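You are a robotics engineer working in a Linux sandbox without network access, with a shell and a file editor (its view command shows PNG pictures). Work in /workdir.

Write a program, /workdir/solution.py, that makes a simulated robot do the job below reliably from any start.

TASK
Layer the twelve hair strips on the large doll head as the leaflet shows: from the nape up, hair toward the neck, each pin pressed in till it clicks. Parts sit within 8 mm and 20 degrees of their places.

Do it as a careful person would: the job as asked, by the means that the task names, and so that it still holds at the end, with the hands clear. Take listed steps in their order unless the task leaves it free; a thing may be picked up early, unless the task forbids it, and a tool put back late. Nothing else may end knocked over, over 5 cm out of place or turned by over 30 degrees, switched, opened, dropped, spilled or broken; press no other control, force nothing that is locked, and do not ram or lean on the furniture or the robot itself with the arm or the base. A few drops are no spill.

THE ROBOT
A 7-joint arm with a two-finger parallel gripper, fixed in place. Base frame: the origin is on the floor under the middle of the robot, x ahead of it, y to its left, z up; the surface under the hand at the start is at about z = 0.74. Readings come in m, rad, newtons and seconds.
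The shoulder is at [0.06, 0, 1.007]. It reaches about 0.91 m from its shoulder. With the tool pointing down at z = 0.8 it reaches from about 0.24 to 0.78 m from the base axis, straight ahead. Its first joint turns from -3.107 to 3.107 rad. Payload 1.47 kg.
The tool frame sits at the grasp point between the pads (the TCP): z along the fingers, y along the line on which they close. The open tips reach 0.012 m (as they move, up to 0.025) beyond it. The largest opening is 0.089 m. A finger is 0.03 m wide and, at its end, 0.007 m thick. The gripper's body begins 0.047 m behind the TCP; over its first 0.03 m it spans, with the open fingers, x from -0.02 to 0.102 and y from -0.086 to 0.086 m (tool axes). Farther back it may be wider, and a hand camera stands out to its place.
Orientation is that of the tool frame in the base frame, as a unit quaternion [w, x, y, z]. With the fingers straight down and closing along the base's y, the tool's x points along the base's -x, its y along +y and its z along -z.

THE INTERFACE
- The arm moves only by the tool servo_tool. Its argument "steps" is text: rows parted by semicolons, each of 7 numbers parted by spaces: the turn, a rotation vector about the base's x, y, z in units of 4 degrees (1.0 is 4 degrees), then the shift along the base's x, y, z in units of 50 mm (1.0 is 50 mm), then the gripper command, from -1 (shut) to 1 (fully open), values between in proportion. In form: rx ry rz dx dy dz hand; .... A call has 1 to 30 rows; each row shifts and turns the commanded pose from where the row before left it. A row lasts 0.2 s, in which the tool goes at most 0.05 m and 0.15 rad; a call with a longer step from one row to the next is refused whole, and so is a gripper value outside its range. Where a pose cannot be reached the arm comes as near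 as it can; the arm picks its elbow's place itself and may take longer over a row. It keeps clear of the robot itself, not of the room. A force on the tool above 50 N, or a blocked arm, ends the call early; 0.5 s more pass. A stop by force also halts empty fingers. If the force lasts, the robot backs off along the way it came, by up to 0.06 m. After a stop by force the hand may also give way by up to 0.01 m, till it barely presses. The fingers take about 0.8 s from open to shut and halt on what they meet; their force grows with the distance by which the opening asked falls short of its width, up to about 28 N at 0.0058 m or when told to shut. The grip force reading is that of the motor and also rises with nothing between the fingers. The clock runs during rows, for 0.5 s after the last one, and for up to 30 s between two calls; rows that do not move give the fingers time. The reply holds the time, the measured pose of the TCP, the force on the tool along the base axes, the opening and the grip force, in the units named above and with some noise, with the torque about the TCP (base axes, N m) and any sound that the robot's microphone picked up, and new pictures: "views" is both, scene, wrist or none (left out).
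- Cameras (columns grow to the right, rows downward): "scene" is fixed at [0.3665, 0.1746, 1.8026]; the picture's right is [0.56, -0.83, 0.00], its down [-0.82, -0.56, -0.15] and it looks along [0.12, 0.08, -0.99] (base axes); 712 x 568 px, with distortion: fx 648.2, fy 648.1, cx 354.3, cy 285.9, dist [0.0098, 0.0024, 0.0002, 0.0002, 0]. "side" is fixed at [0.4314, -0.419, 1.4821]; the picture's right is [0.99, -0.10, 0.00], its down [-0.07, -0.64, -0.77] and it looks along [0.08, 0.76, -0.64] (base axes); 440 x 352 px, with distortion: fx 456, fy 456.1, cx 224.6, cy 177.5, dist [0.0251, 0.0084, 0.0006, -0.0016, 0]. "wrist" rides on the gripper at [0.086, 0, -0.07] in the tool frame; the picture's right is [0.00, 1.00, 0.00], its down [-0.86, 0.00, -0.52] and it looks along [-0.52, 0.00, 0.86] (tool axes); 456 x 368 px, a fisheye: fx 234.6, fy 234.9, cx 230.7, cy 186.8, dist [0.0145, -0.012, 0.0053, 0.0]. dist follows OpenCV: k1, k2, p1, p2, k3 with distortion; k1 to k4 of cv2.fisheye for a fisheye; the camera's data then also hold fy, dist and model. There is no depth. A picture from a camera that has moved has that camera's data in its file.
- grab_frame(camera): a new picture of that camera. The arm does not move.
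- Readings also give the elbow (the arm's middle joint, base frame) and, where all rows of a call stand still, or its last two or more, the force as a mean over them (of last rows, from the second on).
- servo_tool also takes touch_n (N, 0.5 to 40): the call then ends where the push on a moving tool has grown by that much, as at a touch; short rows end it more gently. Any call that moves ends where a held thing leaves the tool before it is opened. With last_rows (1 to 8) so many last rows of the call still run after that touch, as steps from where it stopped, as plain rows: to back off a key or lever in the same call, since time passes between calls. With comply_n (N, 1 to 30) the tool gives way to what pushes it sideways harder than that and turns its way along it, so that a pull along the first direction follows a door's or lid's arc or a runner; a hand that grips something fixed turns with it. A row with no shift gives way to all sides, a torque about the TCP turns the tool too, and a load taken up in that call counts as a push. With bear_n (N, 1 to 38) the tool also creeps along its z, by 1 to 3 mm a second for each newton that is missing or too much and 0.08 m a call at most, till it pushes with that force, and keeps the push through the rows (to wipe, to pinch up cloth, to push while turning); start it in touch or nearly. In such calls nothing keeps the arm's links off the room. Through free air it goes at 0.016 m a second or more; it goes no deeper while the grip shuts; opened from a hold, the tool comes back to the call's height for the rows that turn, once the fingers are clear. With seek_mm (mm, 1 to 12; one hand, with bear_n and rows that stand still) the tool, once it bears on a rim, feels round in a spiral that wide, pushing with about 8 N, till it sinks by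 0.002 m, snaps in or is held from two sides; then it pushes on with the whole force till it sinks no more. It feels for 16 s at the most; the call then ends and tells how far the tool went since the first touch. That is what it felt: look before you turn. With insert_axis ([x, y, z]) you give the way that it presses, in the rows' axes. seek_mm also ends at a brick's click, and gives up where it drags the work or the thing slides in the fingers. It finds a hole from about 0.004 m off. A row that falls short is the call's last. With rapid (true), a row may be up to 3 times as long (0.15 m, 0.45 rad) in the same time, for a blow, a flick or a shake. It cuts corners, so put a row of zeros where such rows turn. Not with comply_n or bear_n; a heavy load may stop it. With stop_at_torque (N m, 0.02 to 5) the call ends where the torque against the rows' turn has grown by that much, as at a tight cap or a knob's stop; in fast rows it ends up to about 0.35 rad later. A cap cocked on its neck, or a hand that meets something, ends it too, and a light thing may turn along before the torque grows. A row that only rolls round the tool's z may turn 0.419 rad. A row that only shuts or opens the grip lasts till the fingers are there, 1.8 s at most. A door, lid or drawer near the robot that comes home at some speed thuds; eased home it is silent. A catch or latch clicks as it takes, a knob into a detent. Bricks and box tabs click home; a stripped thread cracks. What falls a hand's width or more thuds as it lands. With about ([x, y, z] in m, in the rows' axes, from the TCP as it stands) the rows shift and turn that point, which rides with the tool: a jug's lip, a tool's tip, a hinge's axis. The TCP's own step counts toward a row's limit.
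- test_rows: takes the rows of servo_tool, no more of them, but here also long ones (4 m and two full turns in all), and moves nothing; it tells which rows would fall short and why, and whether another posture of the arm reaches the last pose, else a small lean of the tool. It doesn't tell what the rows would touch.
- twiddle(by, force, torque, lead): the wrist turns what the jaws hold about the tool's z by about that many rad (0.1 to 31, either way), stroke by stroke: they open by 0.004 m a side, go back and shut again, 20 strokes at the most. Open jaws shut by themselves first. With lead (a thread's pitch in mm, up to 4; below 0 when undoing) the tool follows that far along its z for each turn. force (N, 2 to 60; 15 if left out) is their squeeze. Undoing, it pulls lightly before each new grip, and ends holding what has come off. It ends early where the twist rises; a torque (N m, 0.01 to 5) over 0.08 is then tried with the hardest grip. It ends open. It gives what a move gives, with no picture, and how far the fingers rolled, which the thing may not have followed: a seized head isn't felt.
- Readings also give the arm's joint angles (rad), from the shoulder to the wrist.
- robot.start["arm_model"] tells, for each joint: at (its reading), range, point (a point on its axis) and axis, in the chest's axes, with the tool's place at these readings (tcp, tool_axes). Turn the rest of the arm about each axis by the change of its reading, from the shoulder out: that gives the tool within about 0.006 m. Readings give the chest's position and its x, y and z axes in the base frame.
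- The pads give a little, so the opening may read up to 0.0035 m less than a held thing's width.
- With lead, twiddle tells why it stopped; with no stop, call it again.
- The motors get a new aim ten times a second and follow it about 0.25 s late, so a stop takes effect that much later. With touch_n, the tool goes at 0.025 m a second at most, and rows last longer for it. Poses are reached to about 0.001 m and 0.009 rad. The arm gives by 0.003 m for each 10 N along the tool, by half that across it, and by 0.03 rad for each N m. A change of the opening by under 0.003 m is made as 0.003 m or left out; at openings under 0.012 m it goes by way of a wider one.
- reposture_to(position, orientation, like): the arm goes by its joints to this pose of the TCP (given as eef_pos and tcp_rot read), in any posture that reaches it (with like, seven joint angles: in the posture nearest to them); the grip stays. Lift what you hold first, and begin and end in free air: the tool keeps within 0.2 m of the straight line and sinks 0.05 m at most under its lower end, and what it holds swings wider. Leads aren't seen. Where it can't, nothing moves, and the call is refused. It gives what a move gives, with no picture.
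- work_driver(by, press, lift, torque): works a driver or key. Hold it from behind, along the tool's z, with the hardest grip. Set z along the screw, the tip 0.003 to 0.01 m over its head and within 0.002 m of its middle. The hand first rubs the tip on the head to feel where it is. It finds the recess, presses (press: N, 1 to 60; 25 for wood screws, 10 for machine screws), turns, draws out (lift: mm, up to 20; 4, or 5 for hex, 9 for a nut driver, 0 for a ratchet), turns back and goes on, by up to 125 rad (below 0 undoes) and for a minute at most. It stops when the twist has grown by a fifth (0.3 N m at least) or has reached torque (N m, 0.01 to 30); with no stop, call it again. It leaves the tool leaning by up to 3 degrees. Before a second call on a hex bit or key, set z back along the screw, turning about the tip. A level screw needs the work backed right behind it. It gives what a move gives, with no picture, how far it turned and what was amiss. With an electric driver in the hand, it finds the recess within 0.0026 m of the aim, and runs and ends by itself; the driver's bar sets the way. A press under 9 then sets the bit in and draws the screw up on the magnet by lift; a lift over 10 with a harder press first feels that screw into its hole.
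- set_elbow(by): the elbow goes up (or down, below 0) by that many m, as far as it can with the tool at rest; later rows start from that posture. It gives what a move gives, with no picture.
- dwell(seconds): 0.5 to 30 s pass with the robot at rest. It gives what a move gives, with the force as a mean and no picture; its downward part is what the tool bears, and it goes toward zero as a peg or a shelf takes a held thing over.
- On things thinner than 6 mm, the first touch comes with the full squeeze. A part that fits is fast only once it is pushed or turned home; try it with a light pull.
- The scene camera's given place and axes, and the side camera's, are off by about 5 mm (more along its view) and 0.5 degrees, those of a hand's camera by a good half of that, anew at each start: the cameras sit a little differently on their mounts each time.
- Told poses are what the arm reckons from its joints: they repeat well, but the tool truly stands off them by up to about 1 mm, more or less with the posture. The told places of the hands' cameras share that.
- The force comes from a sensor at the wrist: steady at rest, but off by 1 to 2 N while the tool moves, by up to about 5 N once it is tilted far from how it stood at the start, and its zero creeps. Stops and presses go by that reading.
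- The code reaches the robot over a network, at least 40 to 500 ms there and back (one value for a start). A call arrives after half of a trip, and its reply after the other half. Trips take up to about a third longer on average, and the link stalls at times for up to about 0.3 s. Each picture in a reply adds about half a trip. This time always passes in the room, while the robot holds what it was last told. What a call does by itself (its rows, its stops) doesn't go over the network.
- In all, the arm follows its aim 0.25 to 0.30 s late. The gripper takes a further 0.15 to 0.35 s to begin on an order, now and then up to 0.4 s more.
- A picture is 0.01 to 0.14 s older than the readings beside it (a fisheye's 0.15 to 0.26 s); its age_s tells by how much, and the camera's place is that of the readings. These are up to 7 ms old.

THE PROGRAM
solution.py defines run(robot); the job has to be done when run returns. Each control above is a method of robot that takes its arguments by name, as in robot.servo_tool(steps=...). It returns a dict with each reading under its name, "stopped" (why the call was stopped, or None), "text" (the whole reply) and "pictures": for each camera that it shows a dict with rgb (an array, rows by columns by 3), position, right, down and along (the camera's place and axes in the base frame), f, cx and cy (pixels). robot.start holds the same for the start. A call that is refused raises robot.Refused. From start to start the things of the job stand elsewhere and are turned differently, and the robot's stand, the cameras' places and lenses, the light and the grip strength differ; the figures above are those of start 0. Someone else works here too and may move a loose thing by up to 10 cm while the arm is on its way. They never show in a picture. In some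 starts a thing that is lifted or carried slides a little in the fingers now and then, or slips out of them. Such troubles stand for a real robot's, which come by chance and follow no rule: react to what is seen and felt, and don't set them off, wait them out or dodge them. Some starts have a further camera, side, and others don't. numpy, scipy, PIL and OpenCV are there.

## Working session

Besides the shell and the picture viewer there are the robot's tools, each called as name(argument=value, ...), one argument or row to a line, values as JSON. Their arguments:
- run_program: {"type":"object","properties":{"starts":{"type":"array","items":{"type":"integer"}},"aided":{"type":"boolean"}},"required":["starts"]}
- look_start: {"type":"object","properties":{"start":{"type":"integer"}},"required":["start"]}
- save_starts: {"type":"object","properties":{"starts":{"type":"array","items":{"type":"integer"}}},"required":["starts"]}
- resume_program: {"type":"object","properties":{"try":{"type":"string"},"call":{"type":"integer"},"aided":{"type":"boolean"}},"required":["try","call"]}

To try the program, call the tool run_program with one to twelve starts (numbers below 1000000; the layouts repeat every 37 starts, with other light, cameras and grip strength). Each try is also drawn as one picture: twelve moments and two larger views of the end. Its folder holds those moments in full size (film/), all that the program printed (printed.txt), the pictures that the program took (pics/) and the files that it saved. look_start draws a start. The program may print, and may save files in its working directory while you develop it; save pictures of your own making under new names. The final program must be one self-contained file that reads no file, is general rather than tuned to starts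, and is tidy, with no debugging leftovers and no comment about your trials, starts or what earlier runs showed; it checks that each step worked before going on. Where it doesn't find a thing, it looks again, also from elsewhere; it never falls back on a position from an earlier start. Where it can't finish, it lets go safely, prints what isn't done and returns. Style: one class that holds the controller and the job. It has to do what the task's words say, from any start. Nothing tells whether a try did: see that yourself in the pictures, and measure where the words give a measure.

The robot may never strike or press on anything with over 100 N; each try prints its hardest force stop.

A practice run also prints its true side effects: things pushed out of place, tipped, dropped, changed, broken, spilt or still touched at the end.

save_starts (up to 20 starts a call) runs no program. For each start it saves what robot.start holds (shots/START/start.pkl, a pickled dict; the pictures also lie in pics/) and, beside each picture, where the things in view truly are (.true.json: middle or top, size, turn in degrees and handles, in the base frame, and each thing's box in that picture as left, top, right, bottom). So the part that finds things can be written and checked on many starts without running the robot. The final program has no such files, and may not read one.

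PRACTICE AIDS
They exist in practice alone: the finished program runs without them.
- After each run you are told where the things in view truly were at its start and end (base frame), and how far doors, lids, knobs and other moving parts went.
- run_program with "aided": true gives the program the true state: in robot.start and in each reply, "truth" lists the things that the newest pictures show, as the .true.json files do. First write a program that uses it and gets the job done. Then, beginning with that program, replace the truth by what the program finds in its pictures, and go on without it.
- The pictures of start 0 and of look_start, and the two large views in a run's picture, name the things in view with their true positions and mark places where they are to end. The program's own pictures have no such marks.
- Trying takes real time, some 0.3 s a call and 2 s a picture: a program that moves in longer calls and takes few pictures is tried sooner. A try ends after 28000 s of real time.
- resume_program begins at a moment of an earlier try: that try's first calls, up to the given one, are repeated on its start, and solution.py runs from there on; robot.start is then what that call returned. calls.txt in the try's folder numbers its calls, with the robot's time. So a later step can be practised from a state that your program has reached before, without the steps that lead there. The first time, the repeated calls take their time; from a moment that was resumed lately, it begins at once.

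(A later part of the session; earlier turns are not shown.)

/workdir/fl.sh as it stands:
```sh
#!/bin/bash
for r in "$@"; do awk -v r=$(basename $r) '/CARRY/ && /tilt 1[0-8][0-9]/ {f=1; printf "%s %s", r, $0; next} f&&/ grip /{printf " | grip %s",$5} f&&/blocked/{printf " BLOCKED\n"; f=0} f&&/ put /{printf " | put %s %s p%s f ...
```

run_program(
  starts=[74,76,77,79,80,81,83,86,87,88,89,91],
)

```text
start 74: the program ran to its end; ended at 1827 s after 926 calls; force stops 0; side effects: none; picture: runs/015_start74/film.png
truly, at the start (base frame, m): pinned hair strip middle [0.469, 0.505, 0.751], turned 77.0 degrees; pinned hair strip middle [0.393, 0.471, 0.744], turned 99.0 degrees; pinned hair strip middle [0.362, 0.289, 0.748], turned 135.0 degrees; pinned hair strip middle [0.428, 0.417, 0.756], turned -135.0 degrees; pinned hair strip middle [0.6, 0.302, 0.744], turned -97.0 degrees; pinned hair strip middle [0.49, 0.17, 0.744], turned 9.0 degrees; pinned hair strip middle [0.556, 0.09, 0.747], turned 78.0 degrees; pinned hair strip middle [0.602, 0.433, 0.744], turned 98.0 degrees; pinned hair strip middle [0.511, 0.557, 0.748], turned 130.0 degrees; pinned hair strip middle [0.762, 0.266, 0.744], turned -31.0 degrees; pinned hair strip middle [0.539, 0.395, 0.744], turned 121.0 degrees; pinned hair strip middle [0.657, 0.386, 0.744], turned 106.0 degrees
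truly, at the end (base frame, m): pinned hair strip middle [0.45, 0.277, 0.869], turned -55.0 degrees; pinned hair strip middle [0.491, 0.235, 0.869], turned -36.0 degrees; pinned hair strip middle [0.497, 0.281, 0.895], turned -44.0 degrees; pinned hair strip middle [0.542, 0.273, 0.882], turned -31.0 degrees; pinned hair strip middle [0.523, 0.259, 0.886], turned -36.0 degrees; pinned hair strip middle [0.506, 0.246, 0.881], turned -37.0 degrees; pinned hair strip middle [0.474, 0.308, 0.886], turned -54.0 degrees; pinned hair strip middle [0.469, 0.254, 0.876], turned -44.0 degrees; pinned hair strip middle [0.488, 0.327, 0.882], turned -58.0 degrees; pinned hair strip middle [0.512, 0.297, 0.895], turned -44.0 degrees; pinned hair strip middle [0.482, 0.267, 0.889], turned -45.0 degrees; pinned hair strip middle [0.461, 0.291, 0.881], turned -54.0 degrees; leaflet middle [0.741, 0.526, 0.873], turned -45.0 degrees; lace card middle [0.334, 0.507, 0.748], turned 48.0 degrees; doll eye box middle [0.258, 0.428, 0.748], turned 39.0 degrees; doll hairbrush middle [0.425, 0.595, 0.748], turned 43.0 degrees
truly, parts that move: teal mailer right inner wall turns from 90 (shut) to 0 (open) degrees: 0 at the start, 0 to 0 on the way, 0 at the end; teal mailer right wall top turns from 90 (shut) to 0 (open) degrees: 0 at the start, 0 to 0 on the way, 0 at the end; teal mailer right lid wing turns from 90 (shut) to 0 (open) degrees: 0 at the start, 0 to 0 on the way, 0 at the end; teal mailer right back ear turns from 90 (shut) to 0 (open) degrees: 0 at the start, 0 to 0 on the way, 0 at the end
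All twelve strips are pinned.
cpu 197

start 76: the program ran to its end; ended at 1086 s after 617 calls; force stops 0; side effects: none; picture: runs/015_start76/film.png
truly, at the start (base frame, m): pinned hair strip middle [0.337, 0.553, 0.744], turned 149.0 degrees; pinned hair strip middle [0.071, 0.634, 0.751], turned 50.0 degrees; pinned hair strip middle [0.243, 0.66, 0.744], turned 84.0 degrees; pinned hair strip middle [0.218, 0.603, 0.744], turned -70.0 degrees; pinned hair strip middle [0.052, 0.34, 0.744], turned -104.0 degrees; pinned hair strip middle [0.05, 0.393, 0.744], turned -114.0 degrees; pinned hair strip middle [0.185, 0.532, 0.744], turned -109.0 degrees; pinned hair strip middle [0.333, 0.381, 0.744], turned -118.0 degrees; pinned hair strip middle [0.456, 0.422, 0.744], turned -19.0 degrees; pinned hair strip middle [0.172, 0.338, 0.744], turned 176.0 degrees; pinned hair strip middle [0.45, 0.336, 0.744], turned -159.0 degrees; pinned hair strip middle [0.456, 0.579, 0.747], turned 140.0 degrees; doll eye box middle [-0.02, 0.385, 0.748], turned 84.0 degrees; lace card middle [-0.022, 0.495, 0.748], turned 93.0 degrees; leaflet middle [0.252, 0.796, 0.873], turned 0.0 degrees
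truly, at the end (base frame, m): pinned hair strip middle [0.29, 0.476, 0.882], turned 12.0 degrees; pinned hair strip middle [0.22, 0.432, 0.881], turned -10.0 degrees; pinned hair strip middle [0.284, 0.432, 0.881], turned 10.0 degrees; pinned hair strip middle [0.252, 0.429, 0.889], turned -1.0 degrees; pinned hair strip middle [0.287, 0.453, 0.886], turned 9.0 degrees; pinned hair strip middle [0.218, 0.453, 0.886], turned -9.0 degrees; pinned hair strip middle [0.253, 0.45, 0.895], turned 1.0 degrees; pinned hair strip middle [0.252, 0.472, 0.895], turned -1.0 degrees; pinned hair strip middle [0.252, 0.412, 0.876], turned 0.0 degrees; pinned hair strip middle [0.223, 0.414, 0.869], turned -10.0 degrees; pinned hair strip middle [0.281, 0.414, 0.869], turned 10.0 degrees; pinned hair strip middle [0.214, 0.476, 0.882], turned -14.0 degrees; leaflet middle [0.252, 0.796, 0.873], turned 0.0 degrees; lace card middle [-0.022, 0.495, 0.748], turned 93.0 degrees; doll eye box middle [-0.02, 0.385, 0.748], turned 84.0 degrees; doll hairbrush middle [-0.02, 0.621, 0.748], turned 88.0 degrees
truly, parts that move: teal mailer right inner wall turns from 90 (shut) to 0 (open) degrees: 0 at the start, 0 to 0 on the way, 0 at the end; teal mailer right wall top turns from 90 (shut) to 0 (open) degrees: 0 at the start, 0 to 0 on the way, 0 at the end; teal mailer right back ear turns from 90 (shut) to 0 (open) degrees: 0 at the start, 0 to 0 on the way, 0 at the end
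All twelve strips are pinned.
cpu 129

start 77: the program ran to its end; ended at 1481 s after 896 calls; force stops 0; side effects: none; picture: runs/015_start77/film.png
truly, at the start (base frame, m): pinned hair strip middle [0.542, 0.477, 0.744], turned 69.0 degrees; pinned hair strip middle [0.378, 0.531, 0.744], turned 150.0 degrees; pinned hair strip middle [0.474, 0.621, 0.744], turned 16.0 degrees; pinned hair strip middle [0.593, 0.428, 0.744], turned 96.0 degrees; pinned hair strip middle [0.289, 0.413, 0.749], turned 78.0 degrees; pinned hair strip middle [0.361, 0.361, 0.747], turned 88.0 degrees; pinned hair strip middle [0.764, 0.313, 0.744], turned -150.0 degrees; pinned hair strip middle [0.42, 0.404, 0.744], turned 118.0 degrees; pinned hair strip middle [0.442, 0.225, 0.748], turned 163.0 degrees; pinned hair strip middle [0.623, 0.37, 0.744], turned -75.0 degrees; pinned hair strip middle [0.613, 0.166, 0.744], turned -5.0 degrees; pinned hair strip middle [0.713, 0.428, 0.751], turned 87.0 degrees
truly, at the end (base frame, m): pinned hair strip middle [0.482, 0.338, 0.889], turned -45.0 degrees; pinned hair strip middle [0.506, 0.317, 0.881], turned -36.0 degrees; pinned hair strip middle [0.45, 0.347, 0.869], turned -55.0 degrees; pinned hair strip middle [0.461, 0.362, 0.881], turned -54.0 degrees; pinned hair strip middle [0.497, 0.352, 0.895], turned -45.0 degrees; pinned hair strip middle [0.474, 0.379, 0.886], turned -56.0 degrees; pinned hair strip middle [0.512, 0.368, 0.895], turned -45.0 degrees; pinned hair strip middle [0.488, 0.397, 0.882], turned -59.0 degrees; pinned hair strip middle [0.542, 0.344, 0.882], turned -32.0 degrees; pinned hair strip middle [0.523, 0.33, 0.886], turned -34.0 degrees; pinned hair strip middle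 [0.469, 0.325, 0.876], turned -46.0 degrees; pinned hair strip middle [0.491, 0.306, 0.869], turned -36.0 degrees; leaflet middle [0.741, 0.597, 0.873], turned -45.0 degrees; lace card middle [0.334, 0.578, 0.748], turned 48.0 degrees; doll eye box middle [0.258, 0.499, 0.748], turned 39.0 degrees; doll hairbrush middle [0.425, 0.665, 0.748], turned 43.0 degrees
truly, parts that move: teal mailer right inner wall turns from 90 (shut) to 0 (open) degrees: 0 at the start, 0 to 0 on the way, 0 at the end; teal mailer right wall top turns from 90 (shut) to 0 (open) degrees: 0 at the start, 0 to 0 on the way, 0 at the end; teal mailer right front ear turns from 90 (shut) to 0 (open) degrees: -0 at the start, -0 to -0 on the way, -0 at the end
All twelve strips are pinned.
cpu 221

start 79: the program ran to its end; ended at 1036 s after 615 calls; force stops 0; side effects: none; picture: runs/015_start79/film.png
truly, at the start (base frame, m): pinned hair strip middle [0.615, -0.057, 0.756], turned -180.0 degrees; pinned hair strip middle [0.537, -0.024, 0.751], turned -19.0 degrees; pinned hair strip middle [0.39, 0.006, 0.744], turned 138.0 degrees; pinned hair strip middle [0.601, -0.12, 0.744], turned -117.0 degrees; pinned hair strip middle [0.421, -0.087, 0.755], turned -146.0 degrees; pinned hair strip middle [0.306, -0.018, 0.751], turned 36.0 degrees; pinned hair strip middle [0.535, -0.278, 0.744], turned -34.0 degrees; pinned hair strip middle [0.597, -0.22, 0.744], turned 117.0 degrees; pinned hair strip middle [0.337, -0.28, 0.744], turned 58.0 degrees; pinned hair strip middle [0.303, -0.126, 0.744], turned 50.0 degrees; pinned hair strip middle [0.535, -0.195, 0.744], turned 12.0 degrees; pinned hair strip middle [0.574, -0.403, 0.744], turned -22.0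 degrees; cracked eye middle [0.4, -0.54, 0.757], turned -90.0 degrees
truly, at the end (base frame, m): pinned hair strip middle [0.422, -0.202, 0.895], turned -90.0 degrees; pinned hair strip middle [0.364, -0.231, 0.869], turned -81.0 degrees; pinned hair strip middle [0.4, -0.202, 0.895], turned -89.0 degrees; pinned hair strip middle [0.38, -0.202, 0.889], turned -90.0 degrees; pinned hair strip middle [0.426, -0.164, 0.882], turned -103.0 degrees; pinned hair strip middle [0.382, -0.234, 0.881], turned -81.0 degrees; pinned hair strip middle [0.364, -0.173, 0.869], turned -99.0 degrees; pinned hair strip middle [0.362, -0.202, 0.876], turned -89.0 degrees; pinned hair strip middle [0.426, -0.24, 0.882], turned -76.0 degrees; pinned hair strip middle [0.382, -0.17, 0.881], turned -97.0 degrees; pinned hair strip middle [0.403, -0.237, 0.886], turned -78.0 degrees; pinned hair strip middle [0.403, -0.167, 0.886], turned -99.0 degrees; leaflet middle [0.746, -0.202, 0.873], turned -90.0 degrees; lace card middle [0.445, 0.072, 0.748], turned 3.0 degrees; doll eye box middle [0.335, 0.07, 0.748], turned -6.0 degrees; doll hairbrush middle [0.571, 0.07, 0.748], turned -2.0 degrees
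truly, parts that move: teal mailer right inner wall turns from 90 (shut) to 0 (open) degrees: 0 at the start, 0 to 0 on the way, 0 at the end; teal mailer right wall top turns from 90 (shut) to 0 (open) degrees: 0 at the start, 0 to 0 on the way, 0 at the end
All twelve strips are pinned.
cpu 147

start 80: the program ran to its end; ended at 1801 s after 997 calls; force stops 0; side effects: none; picture: runs/015_start80/film.png
truly, at the start (base frame, m): pinned hair strip middle [0.433, 0.422, 0.75], turned 64.0 degrees; pinned hair strip middle [0.397, 0.211, 0.744], turned -30.0 degrees; pinned hair strip middle [0.634, 0.402, 0.744], turned 139.0 degrees; pinned hair strip middle [0.507, 0.528, 0.744], turned 143.0 degrees; pinned hair strip middle [0.399, 0.368, 0.751], turned 63.0 degrees; pinned hair strip middle [0.518, 0.354, 0.744], turned 84.0 degrees; pinned hair strip middle [0.746, 0.202, 0.751], turned -176.0 degrees; pinned hair strip middle [0.569, 0.433, 0.755], turned -115.0 degrees; pinned hair strip middle [0.321, 0.273, 0.744], turned -133.0 degrees; pinned hair strip middle [0.534, 0.129, 0.744], turned -118.0 degrees; pinned hair strip middle [0.653, 0.273, 0.744], turned 87.0 degrees; pinned hair strip middle [0.595, 0.357, 0.744], turned -145.0 degrees
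truly, at the end (base frame, m): pinned hair strip middle [0.532, 0.246, 0.895], turned -44.0 degrees; pinned hair strip middle [0.524, 0.291, 0.882], turned -59.0 degrees; pinned hair strip middle [0.496, 0.256, 0.881], turned -54.0 degrees; pinned hair strip middle [0.541, 0.211, 0.881], turned -38.0 degrees; pinned hair strip middle [0.527, 0.2, 0.869], turned -36.0 degrees; pinned hair strip middle [0.577, 0.238, 0.882], turned -33.0 degrees; pinned hair strip middle [0.486, 0.241, 0.869], turned -54.0 degrees; pinned hair strip middle [0.548, 0.262, 0.895], turned -45.0 degrees; pinned hair strip middle [0.505, 0.219, 0.876], turned -45.0 degrees; pinned hair strip middle [0.51, 0.273, 0.886], turned -55.0 degrees; pinned hair strip middle [0.559, 0.224, 0.886], turned -35.0 degrees; pinned hair strip middle [0.517, 0.232, 0.889], turned -45.0 degrees; leaflet middle [0.776, 0.491, 0.873], turned -45.0 degrees; lace card middle [0.37, 0.472, 0.748], turned 48.0 degrees; doll eye box middle [0.293, 0.392, 0.748], turned 39.0 degrees; doll hairbrush middle [0.46, 0.559, 0.748], turned 43.0 degrees
truly, parts that move: teal mailer right inner wall turns from 90 (shut) to 0 (open) degrees: 0 at the start, 0 to 0 on the way, 0 at the end; teal mailer right wall top turns from 90 (shut) to 0 (open) degrees: 0 at the start, 0 to 0 on the way, 0 at the end; teal mailer right lid wing turns from 90 (shut) to 0 (open) degrees: 0 at the start, 0 to 0 on the way, 0 at the end; teal mailer right front ear turns from 90 (shut) to 0 (open) degrees: -0 at the start, -0 to -0 on the way, -0 at the end
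All twelve strips are pinned.
cpu 230

start 81: the program ran to its end; ended at 2225 s after 1131 calls; force stops 0; side effects: none; picture: runs/015_start81/film.png
truly, at the start (base frame, m): pinned hair strip middle [0.558, 0.42, 0.744], turned 107.0 degrees; pinned hair strip middle [0.609, 0.336, 0.744], turned 46.0 degrees; pinned hair strip middle [0.513, 0.37, 0.744], turned -16.0 degrees; pinned hair strip middle [0.294, 0.359, 0.748], turned 19.0 degrees; pinned hair strip middle [0.556, 0.178, 0.751], turned 19.0 degrees; pinned hair strip middle [0.222, 0.305, 0.744], turned 66.0 degrees; pinned hair strip middle [0.506, 0.027, 0.744], turned -56.0 degrees; pinned hair strip middle [0.356, 0.255, 0.744], turned -82.0 degrees; pinned hair strip middle [0.556, 0.298, 0.744], turned 146.0 degrees; pinned hair strip middle [0.647, 0.179, 0.751], turned -120.0 degrees; pinned hair strip middle [0.455, 0.134, 0.744], turned -82.0 degrees; pinned hair strip middle [0.712, 0.245, 0.751], turned 180.0 degrees; leaflet middle [0.705, 0.491, 0.873], turned -45.0 degrees
truly, at the end (base frame, m): pinned hair strip middle [0.471, 0.211, 0.881], turned -36.0 degrees; pinned hair strip middle [0.415, 0.241, 0.869], turned -55.0 degrees; pinned hair strip middle [0.447, 0.232, 0.889], turned -45.0 degrees; pinned hair strip middle [0.477, 0.262, 0.895], turned -46.0 degrees; pinned hair strip middle [0.506, 0.238, 0.882], turned -31.0 degrees; pinned hair strip middle [0.434, 0.219, 0.876], turned -47.0 degrees; pinned hair strip middle [0.488, 0.224, 0.886], turned -35.0 degrees; pinned hair strip middle [0.453, 0.291, 0.882], turned -58.0 degrees; pinned hair strip middle [0.426, 0.256, 0.881], turned -54.0 degrees; pinned hair strip middle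 [0.456, 0.2, 0.869], turned -36.0 degrees; pinned hair strip middle [0.462, 0.246, 0.895], turned -44.0 degrees; pinned hair strip middle [0.439, 0.273, 0.886], turned -54.0 degrees; leaflet middle [0.705, 0.491, 0.873], turned -45.0 degrees; lace card middle [0.299, 0.472, 0.748], turned 48.0 degrees; doll eye box middle [0.223, 0.392, 0.748], turned 39.0 degrees; doll hairbrush middle [0.39, 0.559, 0.748], turned 43.0 degrees
truly, parts that move: teal mailer right inner wall turns from 90 (shut) to 0 (open) degrees: 0 at the start, 0 to 0 on the way, 0 at the end; teal mailer right wall top turns from 90 (shut) to 0 (open) degrees: 0 at the start, 0 to 0 on the way, 0 at the end; teal mailer right front ear turns from 90 (shut) to 0 (open) degrees: -0 at the start, -0 to -0 on the way, -0 at the end
All twelve strips are pinned.
cpu 392

start 83: the program ran to its end; ended at 1127 s after 678 calls; force stops 0; side effects: none; picture: runs/015_start83/film.png
truly, at the start (base frame, m): pinned hair strip middle [0.412, 0.234, 0.744], turned -169.0 degrees; pinned hair strip middle [0.367, 0.382, 0.744], turned 151.0 degrees; pinned hair strip middle [0.471, 0.307, 0.744], turned 127.0 degrees; pinned hair strip middle [0.428, 0.346, 0.756], turned -135.0 degrees; pinned hair strip middle [0.622, 0.369, 0.744], turned 42.0 degrees; pinned hair strip middle [0.572, 0.409, 0.744], turned 143.0 degrees; pinned hair strip middle [0.557, 0.02, 0.748], turned 102.0 degrees; pinned hair strip middle [0.314, 0.217, 0.744], turned 178.0 degrees; pinned hair strip middle [0.724, 0.151, 0.744], turned -21.0 degrees; pinned hair strip middle [0.6, 0.311, 0.744], turned -56.0 degrees; pinned hair strip middle [0.679, 0.302, 0.744], turned -37.0 degrees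; pinned hair strip middle [0.65, 0.202, 0.751], turned 75.0 degrees
truly, at the end (base frame, m): pinned hair strip middle [0.488, 0.256, 0.882], turned -59.0 degrees; pinned hair strip middle [0.482, 0.196, 0.889], turned -45.0 degrees; pinned hair strip middle [0.474, 0.237, 0.886], turned -54.0 degrees; pinned hair strip middle [0.512, 0.226, 0.895], turned -45.0 degrees; pinned hair strip middle [0.469, 0.183, 0.876], turned -45.0 degrees; pinned hair strip middle [0.461, 0.221, 0.881], turned -55.0 degrees; pinned hair strip middle [0.497, 0.211, 0.895], turned -44.0 degrees; pinned hair strip middle [0.492, 0.164, 0.869], turned -35.0 degrees; pinned hair strip middle [0.523, 0.189, 0.886], turned -35.0 degrees; pinned hair strip middle [0.45, 0.206, 0.869], turned -56.0 degrees; pinned hair strip middle [0.506, 0.175, 0.881], turned -35.0 degrees; pinned hair strip middle [0.542, 0.202, 0.882], turned -31.0 degrees; leaflet middle [0.741, 0.455, 0.873], turned -45.0 degrees; lace card middle [0.334, 0.436, 0.748], turned 48.0 degrees; doll eye box middle [0.258, 0.357, 0.748], turned 39.0 degrees; doll hairbrush middle [0.425, 0.524, 0.748], turned 43.0 degrees
truly, parts that move: teal mailer right inner wall turns from 90 (shut) to 0 (open) degrees: 0 at the start, 0 to 0 on the way, 0 at the end; teal mailer right wall top turns from 90 (shut) to 0 (open) degrees: 0 at the start, 0 to 0 on the way, 0 at the end
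All twelve strips are pinned.
cpu 168

start 86: the program ran to its end; ended at 1201 s after 702 calls; force stops 0; side effects: none; picture: runs/015_start86/film.png
truly, at the start (base frame, m): pinned hair strip middle [0.773, 0.249, 0.751], turned 45.0 degrees; pinned hair strip middle [0.54, 0.44, 0.755], turned 71.0 degrees; pinned hair strip middle [0.327, 0.198, 0.744], turned 37.0 degrees; pinned hair strip middle [0.504, 0.082, 0.75], turned 164.0 degrees; pinned hair strip middle [0.426, 0.133, 0.75], turned 58.0 degrees; pinned hair strip middle [0.478, 0.27, 0.751], turned -179.0 degrees; pinned hair strip middle [0.668, 0.311, 0.744], turned 155.0 degrees; pinned hair strip middle [0.804, 0.194, 0.751], turned -171.0 degrees; pinned hair strip middle [0.579, 0.272, 0.744], turned -83.0 degrees; pinned hair strip middle [0.533, 0.004, 0.744], turned -105.0 degrees; pinned hair strip middle [0.72, 0.111, 0.751], turned -123.0 degrees; pinned hair strip middle [0.571, 0.08, 0.748], turned -25.0 degrees; lace card middle [0.37, 0.401, 0.748], turned 48.0 degrees; doll eye box middle [0.293, 0.322, 0.748], turned 39.0 degrees; doll hairbrush middle [0.46, 0.489, 0.748], turned 43.0 degrees; teal mailer right inner wall middle [0.285, 0.457, 0.741], turned to 0.0 degrees (shut 90.0, open 0.0)
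truly, at the end (base frame, m): pinned hair strip middle [0.496, 0.185, 0.881], turned -54.0 degrees; pinned hair strip middle [0.509, 0.202, 0.886], turned -56.0 degrees; pinned hair strip middle [0.486, 0.17, 0.869], turned -54.0 degrees; pinned hair strip middle [0.517, 0.161, 0.889], turned -47.0 degrees; pinned hair strip middle [0.542, 0.14, 0.881], turned -35.0 degrees; pinned hair strip middle [0.548, 0.191, 0.895], turned -44.0 degrees; pinned hair strip middle [0.504, 0.148, 0.876], turned -46.0 degrees; pinned hair strip middle [0.524, 0.221, 0.882], turned -58.0 degrees; pinned hair strip middle [0.559, 0.153, 0.886], turned -35.0 degrees; pinned hair strip middle [0.532, 0.176, 0.895], turned -46.0 degrees; pinned hair strip middle [0.527, 0.129, 0.869], turned -37.0 degrees; pinned hair strip middle [0.577, 0.167, 0.882], turned -32.0 degrees; leaflet middle [0.776, 0.42, 0.873], turned -45.0 degrees; lace card middle [0.37, 0.401, 0.748], turned 48.0 degrees; doll eye box middle [0.293, 0.322, 0.748], turned 39.0 degrees; doll hairbrush middle [0.46, 0.489, 0.748], turned 43.0 degrees
truly, parts that move: teal mailer right inner wall turns from 90 (shut) to 0 (open) degrees: 0 at the start, 0 to 0 on the way, 0 at the end; teal mailer right wall top turns from 90 (shut) to 0 (open) degrees: 0 at the start, 0 to 0 on the way, 0 at the end; teal mailer right front ear turns from 90 (shut) to 0 (open) degrees: -0 at the start, -0 to -0 on the way, -0 at the end; teal mailer right lid wing turns from 90 (shut) to 0 (open) degrees: 0 at the start, 0 to 0 on the way, 0 at the end
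All twelve strips are pinned.
cpu 158

start 87: the program ran to its end; ended at 1305 s after 787 calls; force stops 0; side effects: none; picture: runs/015_start87/film.png
truly, at the start (base frame, m): pinned hair strip middle [0.62, 0.024, 0.744], turned 19.0 degrees; pinned hair strip middle [0.647, -0.091, 0.744], turned 82.0 degrees; pinned hair strip middle [0.515, 0.199, 0.748], turned 105.0 degrees; pinned hair strip middle [0.597, 0.243, 0.756], turned -180.0 degrees; pinned hair strip middle [0.457, 0.274, 0.748], turned 119.0 degrees; pinned hair strip middle [0.44, 0.191, 0.744], turned -117.0 degrees; pinned hair strip middle [0.444, -0.005, 0.744], turned -17.0 degrees; pinned hair strip middle [0.667, 0.183, 0.744], turned 3.0 degrees; pinned hair strip middle [0.509, 0.02, 0.744], turned -47.0 degrees; pinned hair strip middle [0.723, 0.187, 0.744], turned 96.0 degrees; pinned hair strip middle [0.663, 0.117, 0.744], turned 94.0 degrees; pinned hair strip middle [0.716, 0.054, 0.744], turned 77.0 degrees; cracked eye middle [0.55, -0.24, 0.757], turned -90.0 degrees
truly, at the end (base frame, m): pinned hair strip middle [0.532, 0.13, 0.881], turned -99.0 degrees; pinned hair strip middle [0.553, 0.064, 0.886], turned -80.0 degrees; pinned hair strip middle [0.576, 0.061, 0.882], turned -78.0 degrees; pinned hair strip middle [0.572, 0.098, 0.895], turned -91.0 degrees; pinned hair strip middle [0.553, 0.133, 0.886], turned -99.0 degrees; pinned hair strip middle [0.512, 0.099, 0.876], turned -91.0 degrees; pinned hair strip middle [0.514, 0.069, 0.869], turned -81.0 degrees; pinned hair strip middle [0.55, 0.098, 0.895], turned -89.0 degrees; pinned hair strip middle [0.576, 0.136, 0.882], turned -104.0 degrees; pinned hair strip middle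 [0.529, 0.098, 0.889], turned -90.0 degrees; pinned hair strip middle [0.532, 0.066, 0.881], turned -81.0 degrees; pinned hair strip middle [0.514, 0.127, 0.869], turned -98.0 degrees; leaflet middle [0.896, 0.098, 0.873], turned -90.0 degrees; lace card middle [0.595, 0.372, 0.748], turned 3.0 degrees; doll eye box middle [0.485, 0.37, 0.748], turned -6.0 degrees; doll hairbrush middle [0.721, 0.37, 0.748], turned -2.0 degrees
truly, parts that move: teal mailer right inner wall turns from 90 (shut) to 0 (open) degrees: 0 at the start, 0 to 0 on the way, 0 at the end; teal mailer right wall top turns from 90 (shut) to 0 (open) degrees: 0 at the start, 0 to 0 on the way, 0 at the end
All twelve strips are pinned.
cpu 205

start 88: the program ran to its end; ended at 1059 s after 613 calls; force stops 0; side effects: none; picture: runs/015_start88/film.png
truly, at the start (base frame, m): pinned hair strip middle [0.637, 0.338, 0.744], turned 133.0 degrees; pinned hair strip middle [0.408, 0.482, 0.744], turned -165.0 degrees; pinned hair strip middle [0.432, 0.421, 0.756], turned -135.0 degrees; pinned hair strip middle [0.37, 0.267, 0.744], turned 83.0 degrees; pinned hair strip middle [0.313, 0.229, 0.744], turned -24.0 degrees; pinned hair strip middle [0.461, 0.09, 0.744], turned 56.0 degrees; pinned hair strip middle [0.513, 0.132, 0.751], turned 40.0 degrees; pinned hair strip middle [0.612, 0.086, 0.744], turned 28.0 degrees; pinned hair strip middle [0.597, 0.241, 0.751], turned 44.0 degrees; pinned hair strip middle [0.732, 0.215, 0.74], turned -81.0 degrees; pinned hair strip middle [0.488, 0.348, 0.744], turned -100.0 degrees; pinned hair strip middle [0.715, 0.296, 0.756], turned 45.0 degrees; doll eye box middle [0.223, 0.392, 0.748], turned 39.0 degrees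; lace card middle [0.299, 0.472, 0.748], turned 48.0 degrees; doll hairbrush middle [0.39, 0.559, 0.748], turned 43.0 degrees; teal mailer right inner wall middle [0.214, 0.528, 0.741], turned to 0.0 degrees (shut 90.0, open 0.0)
truly, at the end (base frame, m): pinned hair strip middle [0.434, 0.219, 0.876], turned -46.0 degrees; pinned hair strip middle [0.439, 0.273, 0.886], turned -56.0 degrees; pinned hair strip middle [0.447, 0.231, 0.889], turned -44.0 degrees; pinned hair strip middle [0.477, 0.262, 0.895], turned -44.0 degrees; pinned hair strip middle [0.488, 0.224, 0.886], turned -35.0 degrees; pinned hair strip middle [0.456, 0.2, 0.869], turned -36.0 degrees; pinned hair strip middle [0.453, 0.291, 0.882], turned -59.0 degrees; pinned hair strip middle [0.415, 0.241, 0.869], turned -54.0 degrees; pinned hair strip middle [0.426, 0.256, 0.881], turned -55.0 degrees; pinned hair strip middle [0.47, 0.211, 0.882], turned -39.0 degrees; pinned hair strip middle [0.506, 0.238, 0.882], turned -31.0 degrees; pinned hair strip middle [0.461, 0.246, 0.895], turned -44.0 degrees; leaflet middle [0.705, 0.491, 0.873], turned -45.0 degrees; lace card middle [0.299, 0.472, 0.748], turned 48.0 degrees; doll eye box middle [0.223, 0.392, 0.748], turned 39.0 degrees; doll hairbrush middle [0.39, 0.559, 0.748], turned 43.0 degrees
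truly, parts that move: teal mailer right inner wall turns from 90 (shut) to 0 (open) degrees: 0 at the start, 0 to 0 on the way, 0 at the end; teal mailer right wall top turns from 90 (shut) to 0 (open) degrees: 0 at the start, 0 to 0 on the way, 0 at the end
All twelve strips are pinned.
cpu 145

start 89: the program ran to its end; ended at 1406 s after 789 calls; force stops 0; side effects: none; picture: runs/015_start89/film.png
truly, at the start (base frame, m): pinned hair strip middle [0.257, 0.352, 0.744], turned -45.0 degrees; pinned hair strip middle [0.525, 0.317, 0.744], turned -112.0 degrees; pinned hair strip middle [0.542, 0.413, 0.744], turned -70.0 degrees; pinned hair strip middle [0.405, 0.133, 0.747], turned -144.0 degrees; pinned hair strip middle [0.592, 0.289, 0.744], turned 92.0 degrees; pinned hair strip middle [0.369, 0.295, 0.751], turned -172.0 degrees; pinned hair strip middle [0.492, 0.065, 0.748], turned -164.0 degrees; pinned hair strip middle [0.67, 0.137, 0.74], turned -44.0 degrees; pinned hair strip middle [0.526, 0.162, 0.751], turned 108.0 degrees; pinned hair strip middle [0.645, 0.354, 0.744], turned -83.0 degrees; pinned hair strip middle [0.716, 0.232, 0.748], turned -24.0 degrees; pinned hair strip middle [0.437, 0.34, 0.744], turned 36.0 degrees
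truly, at the end (base frame, m): pinned hair strip middle [0.47, 0.211, 0.882], turned -40.0 degrees; pinned hair strip middle [0.461, 0.246, 0.895], turned -45.0 degrees; pinned hair strip middle [0.434, 0.219, 0.876], turned -46.0 degrees; pinned hair strip middle [0.439, 0.273, 0.886], turned -56.0 degrees; pinned hair strip middle [0.425, 0.256, 0.881], turned -56.0 degrees; pinned hair strip middle [0.477, 0.262, 0.895], turned -45.0 degrees; pinned hair strip middle [0.488, 0.224, 0.886], turned -34.0 degrees; pinned hair strip middle [0.415, 0.241, 0.869], turned -54.0 degrees; pinned hair strip middle [0.453, 0.291, 0.882], turned -59.0 degrees; pinned hair strip middle [0.456, 0.2, 0.869], turned -35.0 degrees; pinned hair strip middle [0.446, 0.232, 0.889], turned -46.0 degrees; pinned hair strip middle [0.506, 0.238, 0.882], turned -31.0 degrees; leaflet middle [0.705, 0.491, 0.873], turned -45.0 degrees; lace card middle [0.299, 0.472, 0.748], turned 48.0 degrees; doll eye box middle [0.223, 0.392, 0.748], turned 39.0 degrees; doll hairbrush middle [0.39, 0.559, 0.748], turned 43.0 degrees
truly, parts that move: teal mailer right inner wall turns from 90 (shut) to 0 (open) degrees: 0 at the start, 0 to 0 on the way, 0 at the end; teal mailer right wall top turns from 90 (shut) to 0 (open) degrees: 0 at the start, 0 to 0 on the way, 0 at the end
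All twelve strips are pinned.
cpu 213

start 91: the program ran to its end; ended at 1741 s after 1020 calls; force stops 0; side effects: none; picture: runs/015_start91/film.png
truly, at the start (base frame, m): pinned hair strip middle [0.579, 0.34, 0.744], turned 11.0 degrees; pinned hair strip middle [0.727, 0.278, 0.744], turned -117.0 degrees; pinned hair strip middle [0.452, 0.244, 0.751], turned 157.0 degrees; pinned hair strip middle [0.505, 0.022, 0.744], turned -150.0 degrees; pinned hair strip middle [0.365, 0.172, 0.744], turned -25.0 degrees; pinned hair strip middle [0.402, 0.324, 0.744], turned 146.0 degrees; pinned hair strip middle [0.737, 0.118, 0.748], turned 152.0 degrees; pinned hair strip middle [0.574, 0.097, 0.744], turned -47.0 degrees; pinned hair strip middle [0.677, 0.317, 0.744], turned -57.0 degrees; pinned hair strip middle [0.533, 0.287, 0.744], turned -144.0 degrees; pinned hair strip middle [0.647, 0.214, 0.744], turned -155.0 degrees; pinned hair strip middle [0.584, 0.262, 0.744], turned -43.0 degrees
truly, at the end (base frame, m): pinned hair strip middle [0.496, 0.185, 0.881], turned -54.0 degrees; pinned hair strip middle [0.505, 0.148, 0.876], turned -44.0 degrees; pinned hair strip middle [0.523, 0.221, 0.882], turned -59.0 degrees; pinned hair strip middle [0.527, 0.129, 0.869], turned -36.0 degrees; pinned hair strip middle [0.51, 0.202, 0.886], turned -55.0 degrees; pinned hair strip middle [0.559, 0.153, 0.886], turned -34.0 degrees; pinned hair strip middle [0.577, 0.167, 0.882], turned -31.0 degrees; pinned hair strip middle [0.548, 0.191, 0.895], turned -44.0 degrees; pinned hair strip middle [0.486, 0.17, 0.869], turned -54.0 degrees; pinned hair strip middle [0.542, 0.14, 0.881], turned -35.0 degrees; pinned hair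 strip middle [0.517, 0.161, 0.889], turned -44.0 degrees; pinned hair strip middle [0.532, 0.175, 0.895], turned -44.0 degrees; leaflet middle [0.776, 0.42, 0.873], turned -45.0 degrees; lace card middle [0.37, 0.401, 0.748], turned 48.0 degrees; doll eye box middle [0.293, 0.322, 0.748], turned 39.0 degrees; doll hairbrush middle [0.46, 0.489, 0.748], turned 43.0 degrees
truly, parts that move: teal mailer right inner wall turns from 90 (shut) to 0 (open) degrees: 0 at the start, 0 to 0 on the way, 0 at the end; teal mailer right wall top turns from 90 (shut) to 0 (open) degrees: 0 at the start, 0 to 0 on the way, 0 at the end
All twelve strips are pinned.
cpu 293
```

```bash
cd /workdir; cp -r src src_015; cp solution.py sol_015.py; grep -c "" runs/015*/notes.txt | tr '\n' ' '; echo; grep "STOP" runs/015*/notes.txt | grep -v "it sank and bears" | cut -c1-200 | head -30; echo ---; grep -h "heard" runs/015*/notes.txt | cut -c1-120 | head; echo ---; grep "NO CLICK\|go failed\|swing False\|review .* \[.*[1-9].*\]$" runs/015*/notes.txt | cut -c1-170 | head -40; echo ---; grep " search " runs/015*/notes.txt | cut -c6-110
```

```text
runs/015_start74/notes.txt:126 runs/015_start76/notes.txt:97 runs/015_start77/notes.txt:130 runs/015_start79/notes.txt:94 runs/015_start80/notes.txt:147 runs/015_start81/notes.txt:172 runs/015_start83/notes.txt:105 runs/015_start86/notes.txt:112 runs/015_start87/notes.txt:118 runs/015_start88/notes.txt:99 runs/015_start89/notes.txt:122 runs/015_start91/notes.txt:166 
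runs/015_start74/notes.txt:1277/650    STOP stopped in row 2: the held thing left the tool; the commanded pose is now the measured one [-1.1 0.3 -0.7] 35.8mm
runs/015_start74/notes.txt:1470/742    STOP stopped in row 20: the held thing left the tool; the commanded pose is now the measured one [-1.2 0.3 -0.2] 0.0mm
runs/015_start80/notes.txt:875/475    STOP the held thing left the tool; the commanded pose is now the measured one [2.2 -0.6 3.1] 0.0mm
runs/015_start81/notes.txt:917/472    STOP the held thing left the tool; the commanded pose is now the measured one [-0.2 0.1 0.0mm] 0.0mm
runs/015_start87/notes.txt:372/216    STOP the held thing left the tool; the commanded pose is now the measured one [-0.7 -0.5 -0.5] 0.0mm
runs/015_start88/notes.txt:962/550    STOP stopped in row 5: the held thing left the tool; the commanded pose is now the measured one [0.3 0.3 0.0mm] 0.0mm
runs/015_start89/notes.txt:498/268    STOP the held thing left the tool; the commanded pose is now the measured one [-0.5 0.3 1.4] 0.0mm
runs/015_start91/notes.txt:1606/926    STOP stopped in row 28: the held thing left the tool; the commanded pose is now the measured one [0.0mm 1.3 0.4] 0.0mm
---
875/475     heard: thud
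1606/926     heard: thud
---
runs/015_start74/notes.txt:1470/742    swing False [0.64, 0.75, 0.01, 1.5, 0.04, 0.61, -2.28] [0.211, 0.888, 0.302, 1.14, 0.024, 0.92, 0.679]
runs/015_start74/notes.txt:1470/742    go failed [0.604, 0.414, 0.805] [0.714, 0.321, 0.863] [0.211, 0.888, 0.302, 1.14, 0.024, 0.92, 0.679]
runs/015_start76/notes.txt:865/482    swing False [0.73, 1.25, 0.11, 0.58, 0.43, 1.45, -1.78] [0.703, 1.225, 0.199, 0.635, 0.351, 1.408, -1.759]
runs/015_start76/notes.txt:865/482    go failed [0.469, 0.572, 0.8] [0.475, 0.567, 0.815] [0.703, 1.225, 0.199, 0.635, 0.351, 1.408, -1.759]
runs/015_start80/notes.txt:336/175 press -2.4mm [1.9 -1.5 34.0] NO CLICK
runs/015_start80/notes.txt:875/475    swing False [0.51, 0.71, 0.03, 1.02, 0.1, 1.44, -1.1] [0.508, 0.764, 0.035, 0.977, 0.117, 1.429, -1.225]
runs/015_start80/notes.txt:875/475    go failed [0.561, 0.277, 0.976] [0.614, 0.36, 0.954] [0.508, 0.764, 0.035, 0.977, 0.117, 1.429, -1.225]
runs/015_start81/notes.txt:917/472    swing False [0.74, 0.92, -0.04, 1.06, -0.18, 1.4, -1.05] [0.73, 0.932, -0.017, 1.038, -0.19, 1.417, -1.047]
runs/015_start81/notes.txt:917/472    go failed [0.562, 0.378, 0.804] [0.562, 0.379, 0.824] [0.73, 0.932, -0.017, 1.038, -0.19, 1.417, -1.047]
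runs/015_start87/notes.txt:372/216    swing False [0.0, 0.63, 0.04, 1.64, 0.15, 0.67, -0.6] [0.068, 0.616, 0.012, 1.658, 0.063, 0.649, -0.281]
runs/015_start87/notes.txt:372/216    go failed [0.71, 0.038, 0.806] [0.709, 0.058, 0.829] [0.068, 0.616, 0.012, 1.658, 0.063, 0.649, -0.281]
runs/015_start89/notes.txt:498/268    swing False [0.89, -0.09, 0.01, 2.22, -0.59, 0.99, 0.55] [0.396, 0.569, 0.157, 1.51, 0.227, 0.944, -1.693]
runs/015_start89/notes.txt:498/268    go failed [0.413, 0.295, 0.963] [0.596, 0.364, 0.901] [0.396, 0.569, 0.157, 1.51, 0.227, 0.944, -1.693]
runs/015_start91/notes.txt:1606/926    swing False [0.91, 0.55, -0.18, 1.73, -1.03, 0.67, -1.0] [0.757, 0.56, 0.063, 1.747, -1.164, 0.887, -0.108]
runs/015_start91/notes.txt:1606/926    go failed [0.597, 0.371, 0.804] [0.585, 0.367, 0.865] [0.757, 0.56, 0.063, 1.747, -1.164, 0.887, -0.108]
---
015_start74/notes.txt:90/49 search 12 0 [25, 29, 29, 30, 31, 31, 32, 33, 33, 35, 36, 46]
015_start74/notes.txt:1353/694 search 2 10 [29, 33]
015_start74/notes.txt:1536/782 search 2 10 [29, 30]
015_start76/notes.txt:41/28 search 12 0 [24, 24, 26, 26, 27, 27, 29, 29, 32, 32, 35, 39]
015_start77/notes.txt:44/34 search 12 0 [23, 24, 26, 27, 27, 28, 28, 29, 32, 35, 35, 39]
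015_start79/notes.txt:39/25 search 12 0 [23, 25, 28, 30, 34, 34, 34, 35, 37, 39, 45, 47]
015_start80/notes.txt:42/27 search 12 0 [22, 24, 26, 29, 29, 32, 32, 32, 34, 35, 36, 39]
015_start80/notes.txt:921/506 search 5 7 [25, 27, 30, 38, 44]
015_start81/notes.txt:52/33 search 12 0 [24, 24, 26, 28, 29, 31, 33, 34, 34, 34, 35, 37]
015_start81/notes.txt:804/415 search 5 7 [22, 23, 30, 31, 136]
015_start81/notes.txt:974/511 search 4 8 [27, 32, 37, 145]
015_start81/notes.txt:1068/558 search 4 8 [28, 31, 38, 144]
015_start81/notes.txt:1296/678 search 3 9 [27, 31, 149]
015_start81/notes.txt:1762/913 search 2 10 [59, 94]
015_start83/notes.txt:46/35 search 12 0 [19, 26, 26, 28, 30, 39, 42, 43, 43, 46, 48, 60]
015_start86/notes.txt:43/32 search 12 0 [22, 22, 24, 24, 27, 28, 29, 29, 34, 35, 37, 39]
015_start87/notes.txt:42/27 search 12 0 [20, 24, 24, 26, 27, 30, 30, 30, 31, 33, 36, 38]
015_start87/notes.txt:406/239 search 8 4 [18, 29, 31, 33, 33, 33, 38, 39]
015_start88/notes.txt:46/34 search 12 0 [21, 24, 25, 25, 27, 28, 29, 29, 33, 34, 35, 37]
015_start89/notes.txt:39/25 search 12 0 [23, 24, 26, 27, 27, 28, 29, 29, 30, 34, 35, 49]
015_start89/notes.txt:539/298 search 7 5 [19, 25, 28, 29, 29, 29, 31]
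015_start91/notes.txt:38/27 search 12 0 [22, 29, 30, 32, 32, 33, 33, 33, 33, 33, 37, 46]
015_start91/notes.txt:1658/965 search 1 11 [33]
```

```bash
cd /workdir; cat p_even.txt p_odd.txt | grep -c "11:"; grep "NONE\|NOPUT" p_even.txt p_odd.txt; ./fl.sh runs/015*; grep "in hand" runs/015*/notes.txt | awk '{print $4,$5}' | sort | uniq -c
```

```text
37
015_77 997/607  [-104, 207, 11] hair -33 tilt 173 hand -42,3 cost 6.0 pin | grip 4.0 | put t70> -0.4 p74 f4 -> t132> 42
015_77 1048/634  [-113, 169, 16] hair 71 tilt 132 hand -1,-21 cost 7.5 pin | grip 4.0 | put t67> -0.3 p67 f8 -> t72> 12
015_80 1609/890  [93, 24, 11] hair 8 tilt 173 hand -1,0 cost 14.5 hair | grip 27.5 | put t172> 0.2 p0 f1 -> t171> 2
015_80 1659/917  [119, -59, 12] hair -91 tilt 171 hand -40,8 cost 5.9 pin | grip 4.0 | put t71> -0.2 p73 f4 -> t18> 8
015_81 1447/759  [85, 32, 12] hair -151 tilt 172 hand -35,2 cost 9.3 pin | grip 4.0 | put t74> 0.0 p79 f14 -> t173> 36
015_81 1909/970  [-45, 201, 11] hair 161 tilt 173 hand -41,-4 cost 6.5 pin | grip 4.0 | put t70> -0.5 p73 f4 -> t17> 7
015_81 2042/1036  [215, -56, 11] hair 151 tilt 173 hand 6,3 cost 13.9 hair | grip 28.0 | put t172> 0.0 p8 f1 -> t172> 1
015_81 2098/1064  [135, -59, 11] hair -88 tilt 172 hand -43,2 cost 6.3 pin | grip 4.0 | put t70> -0.0 p73 f5 -> t17> 2
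015_87 716/414  [175, -74, 11] hair 58 tilt 173 hand -42,-2 cost 5.8 pin | grip 3.9 | put t70> -0.6 p74 f3 -> t18> 6
015_91 1585/919  [72, 50, 11] hair -1 tilt 172 hand 62,-8 cost 12.0 pin | grip 3.6 | grip 18.0
      1 0.7 0.0
      1 0.8 0.0
      4 0.9 0.0
    128 1.0 0.0
      2 1.0 0.2
```

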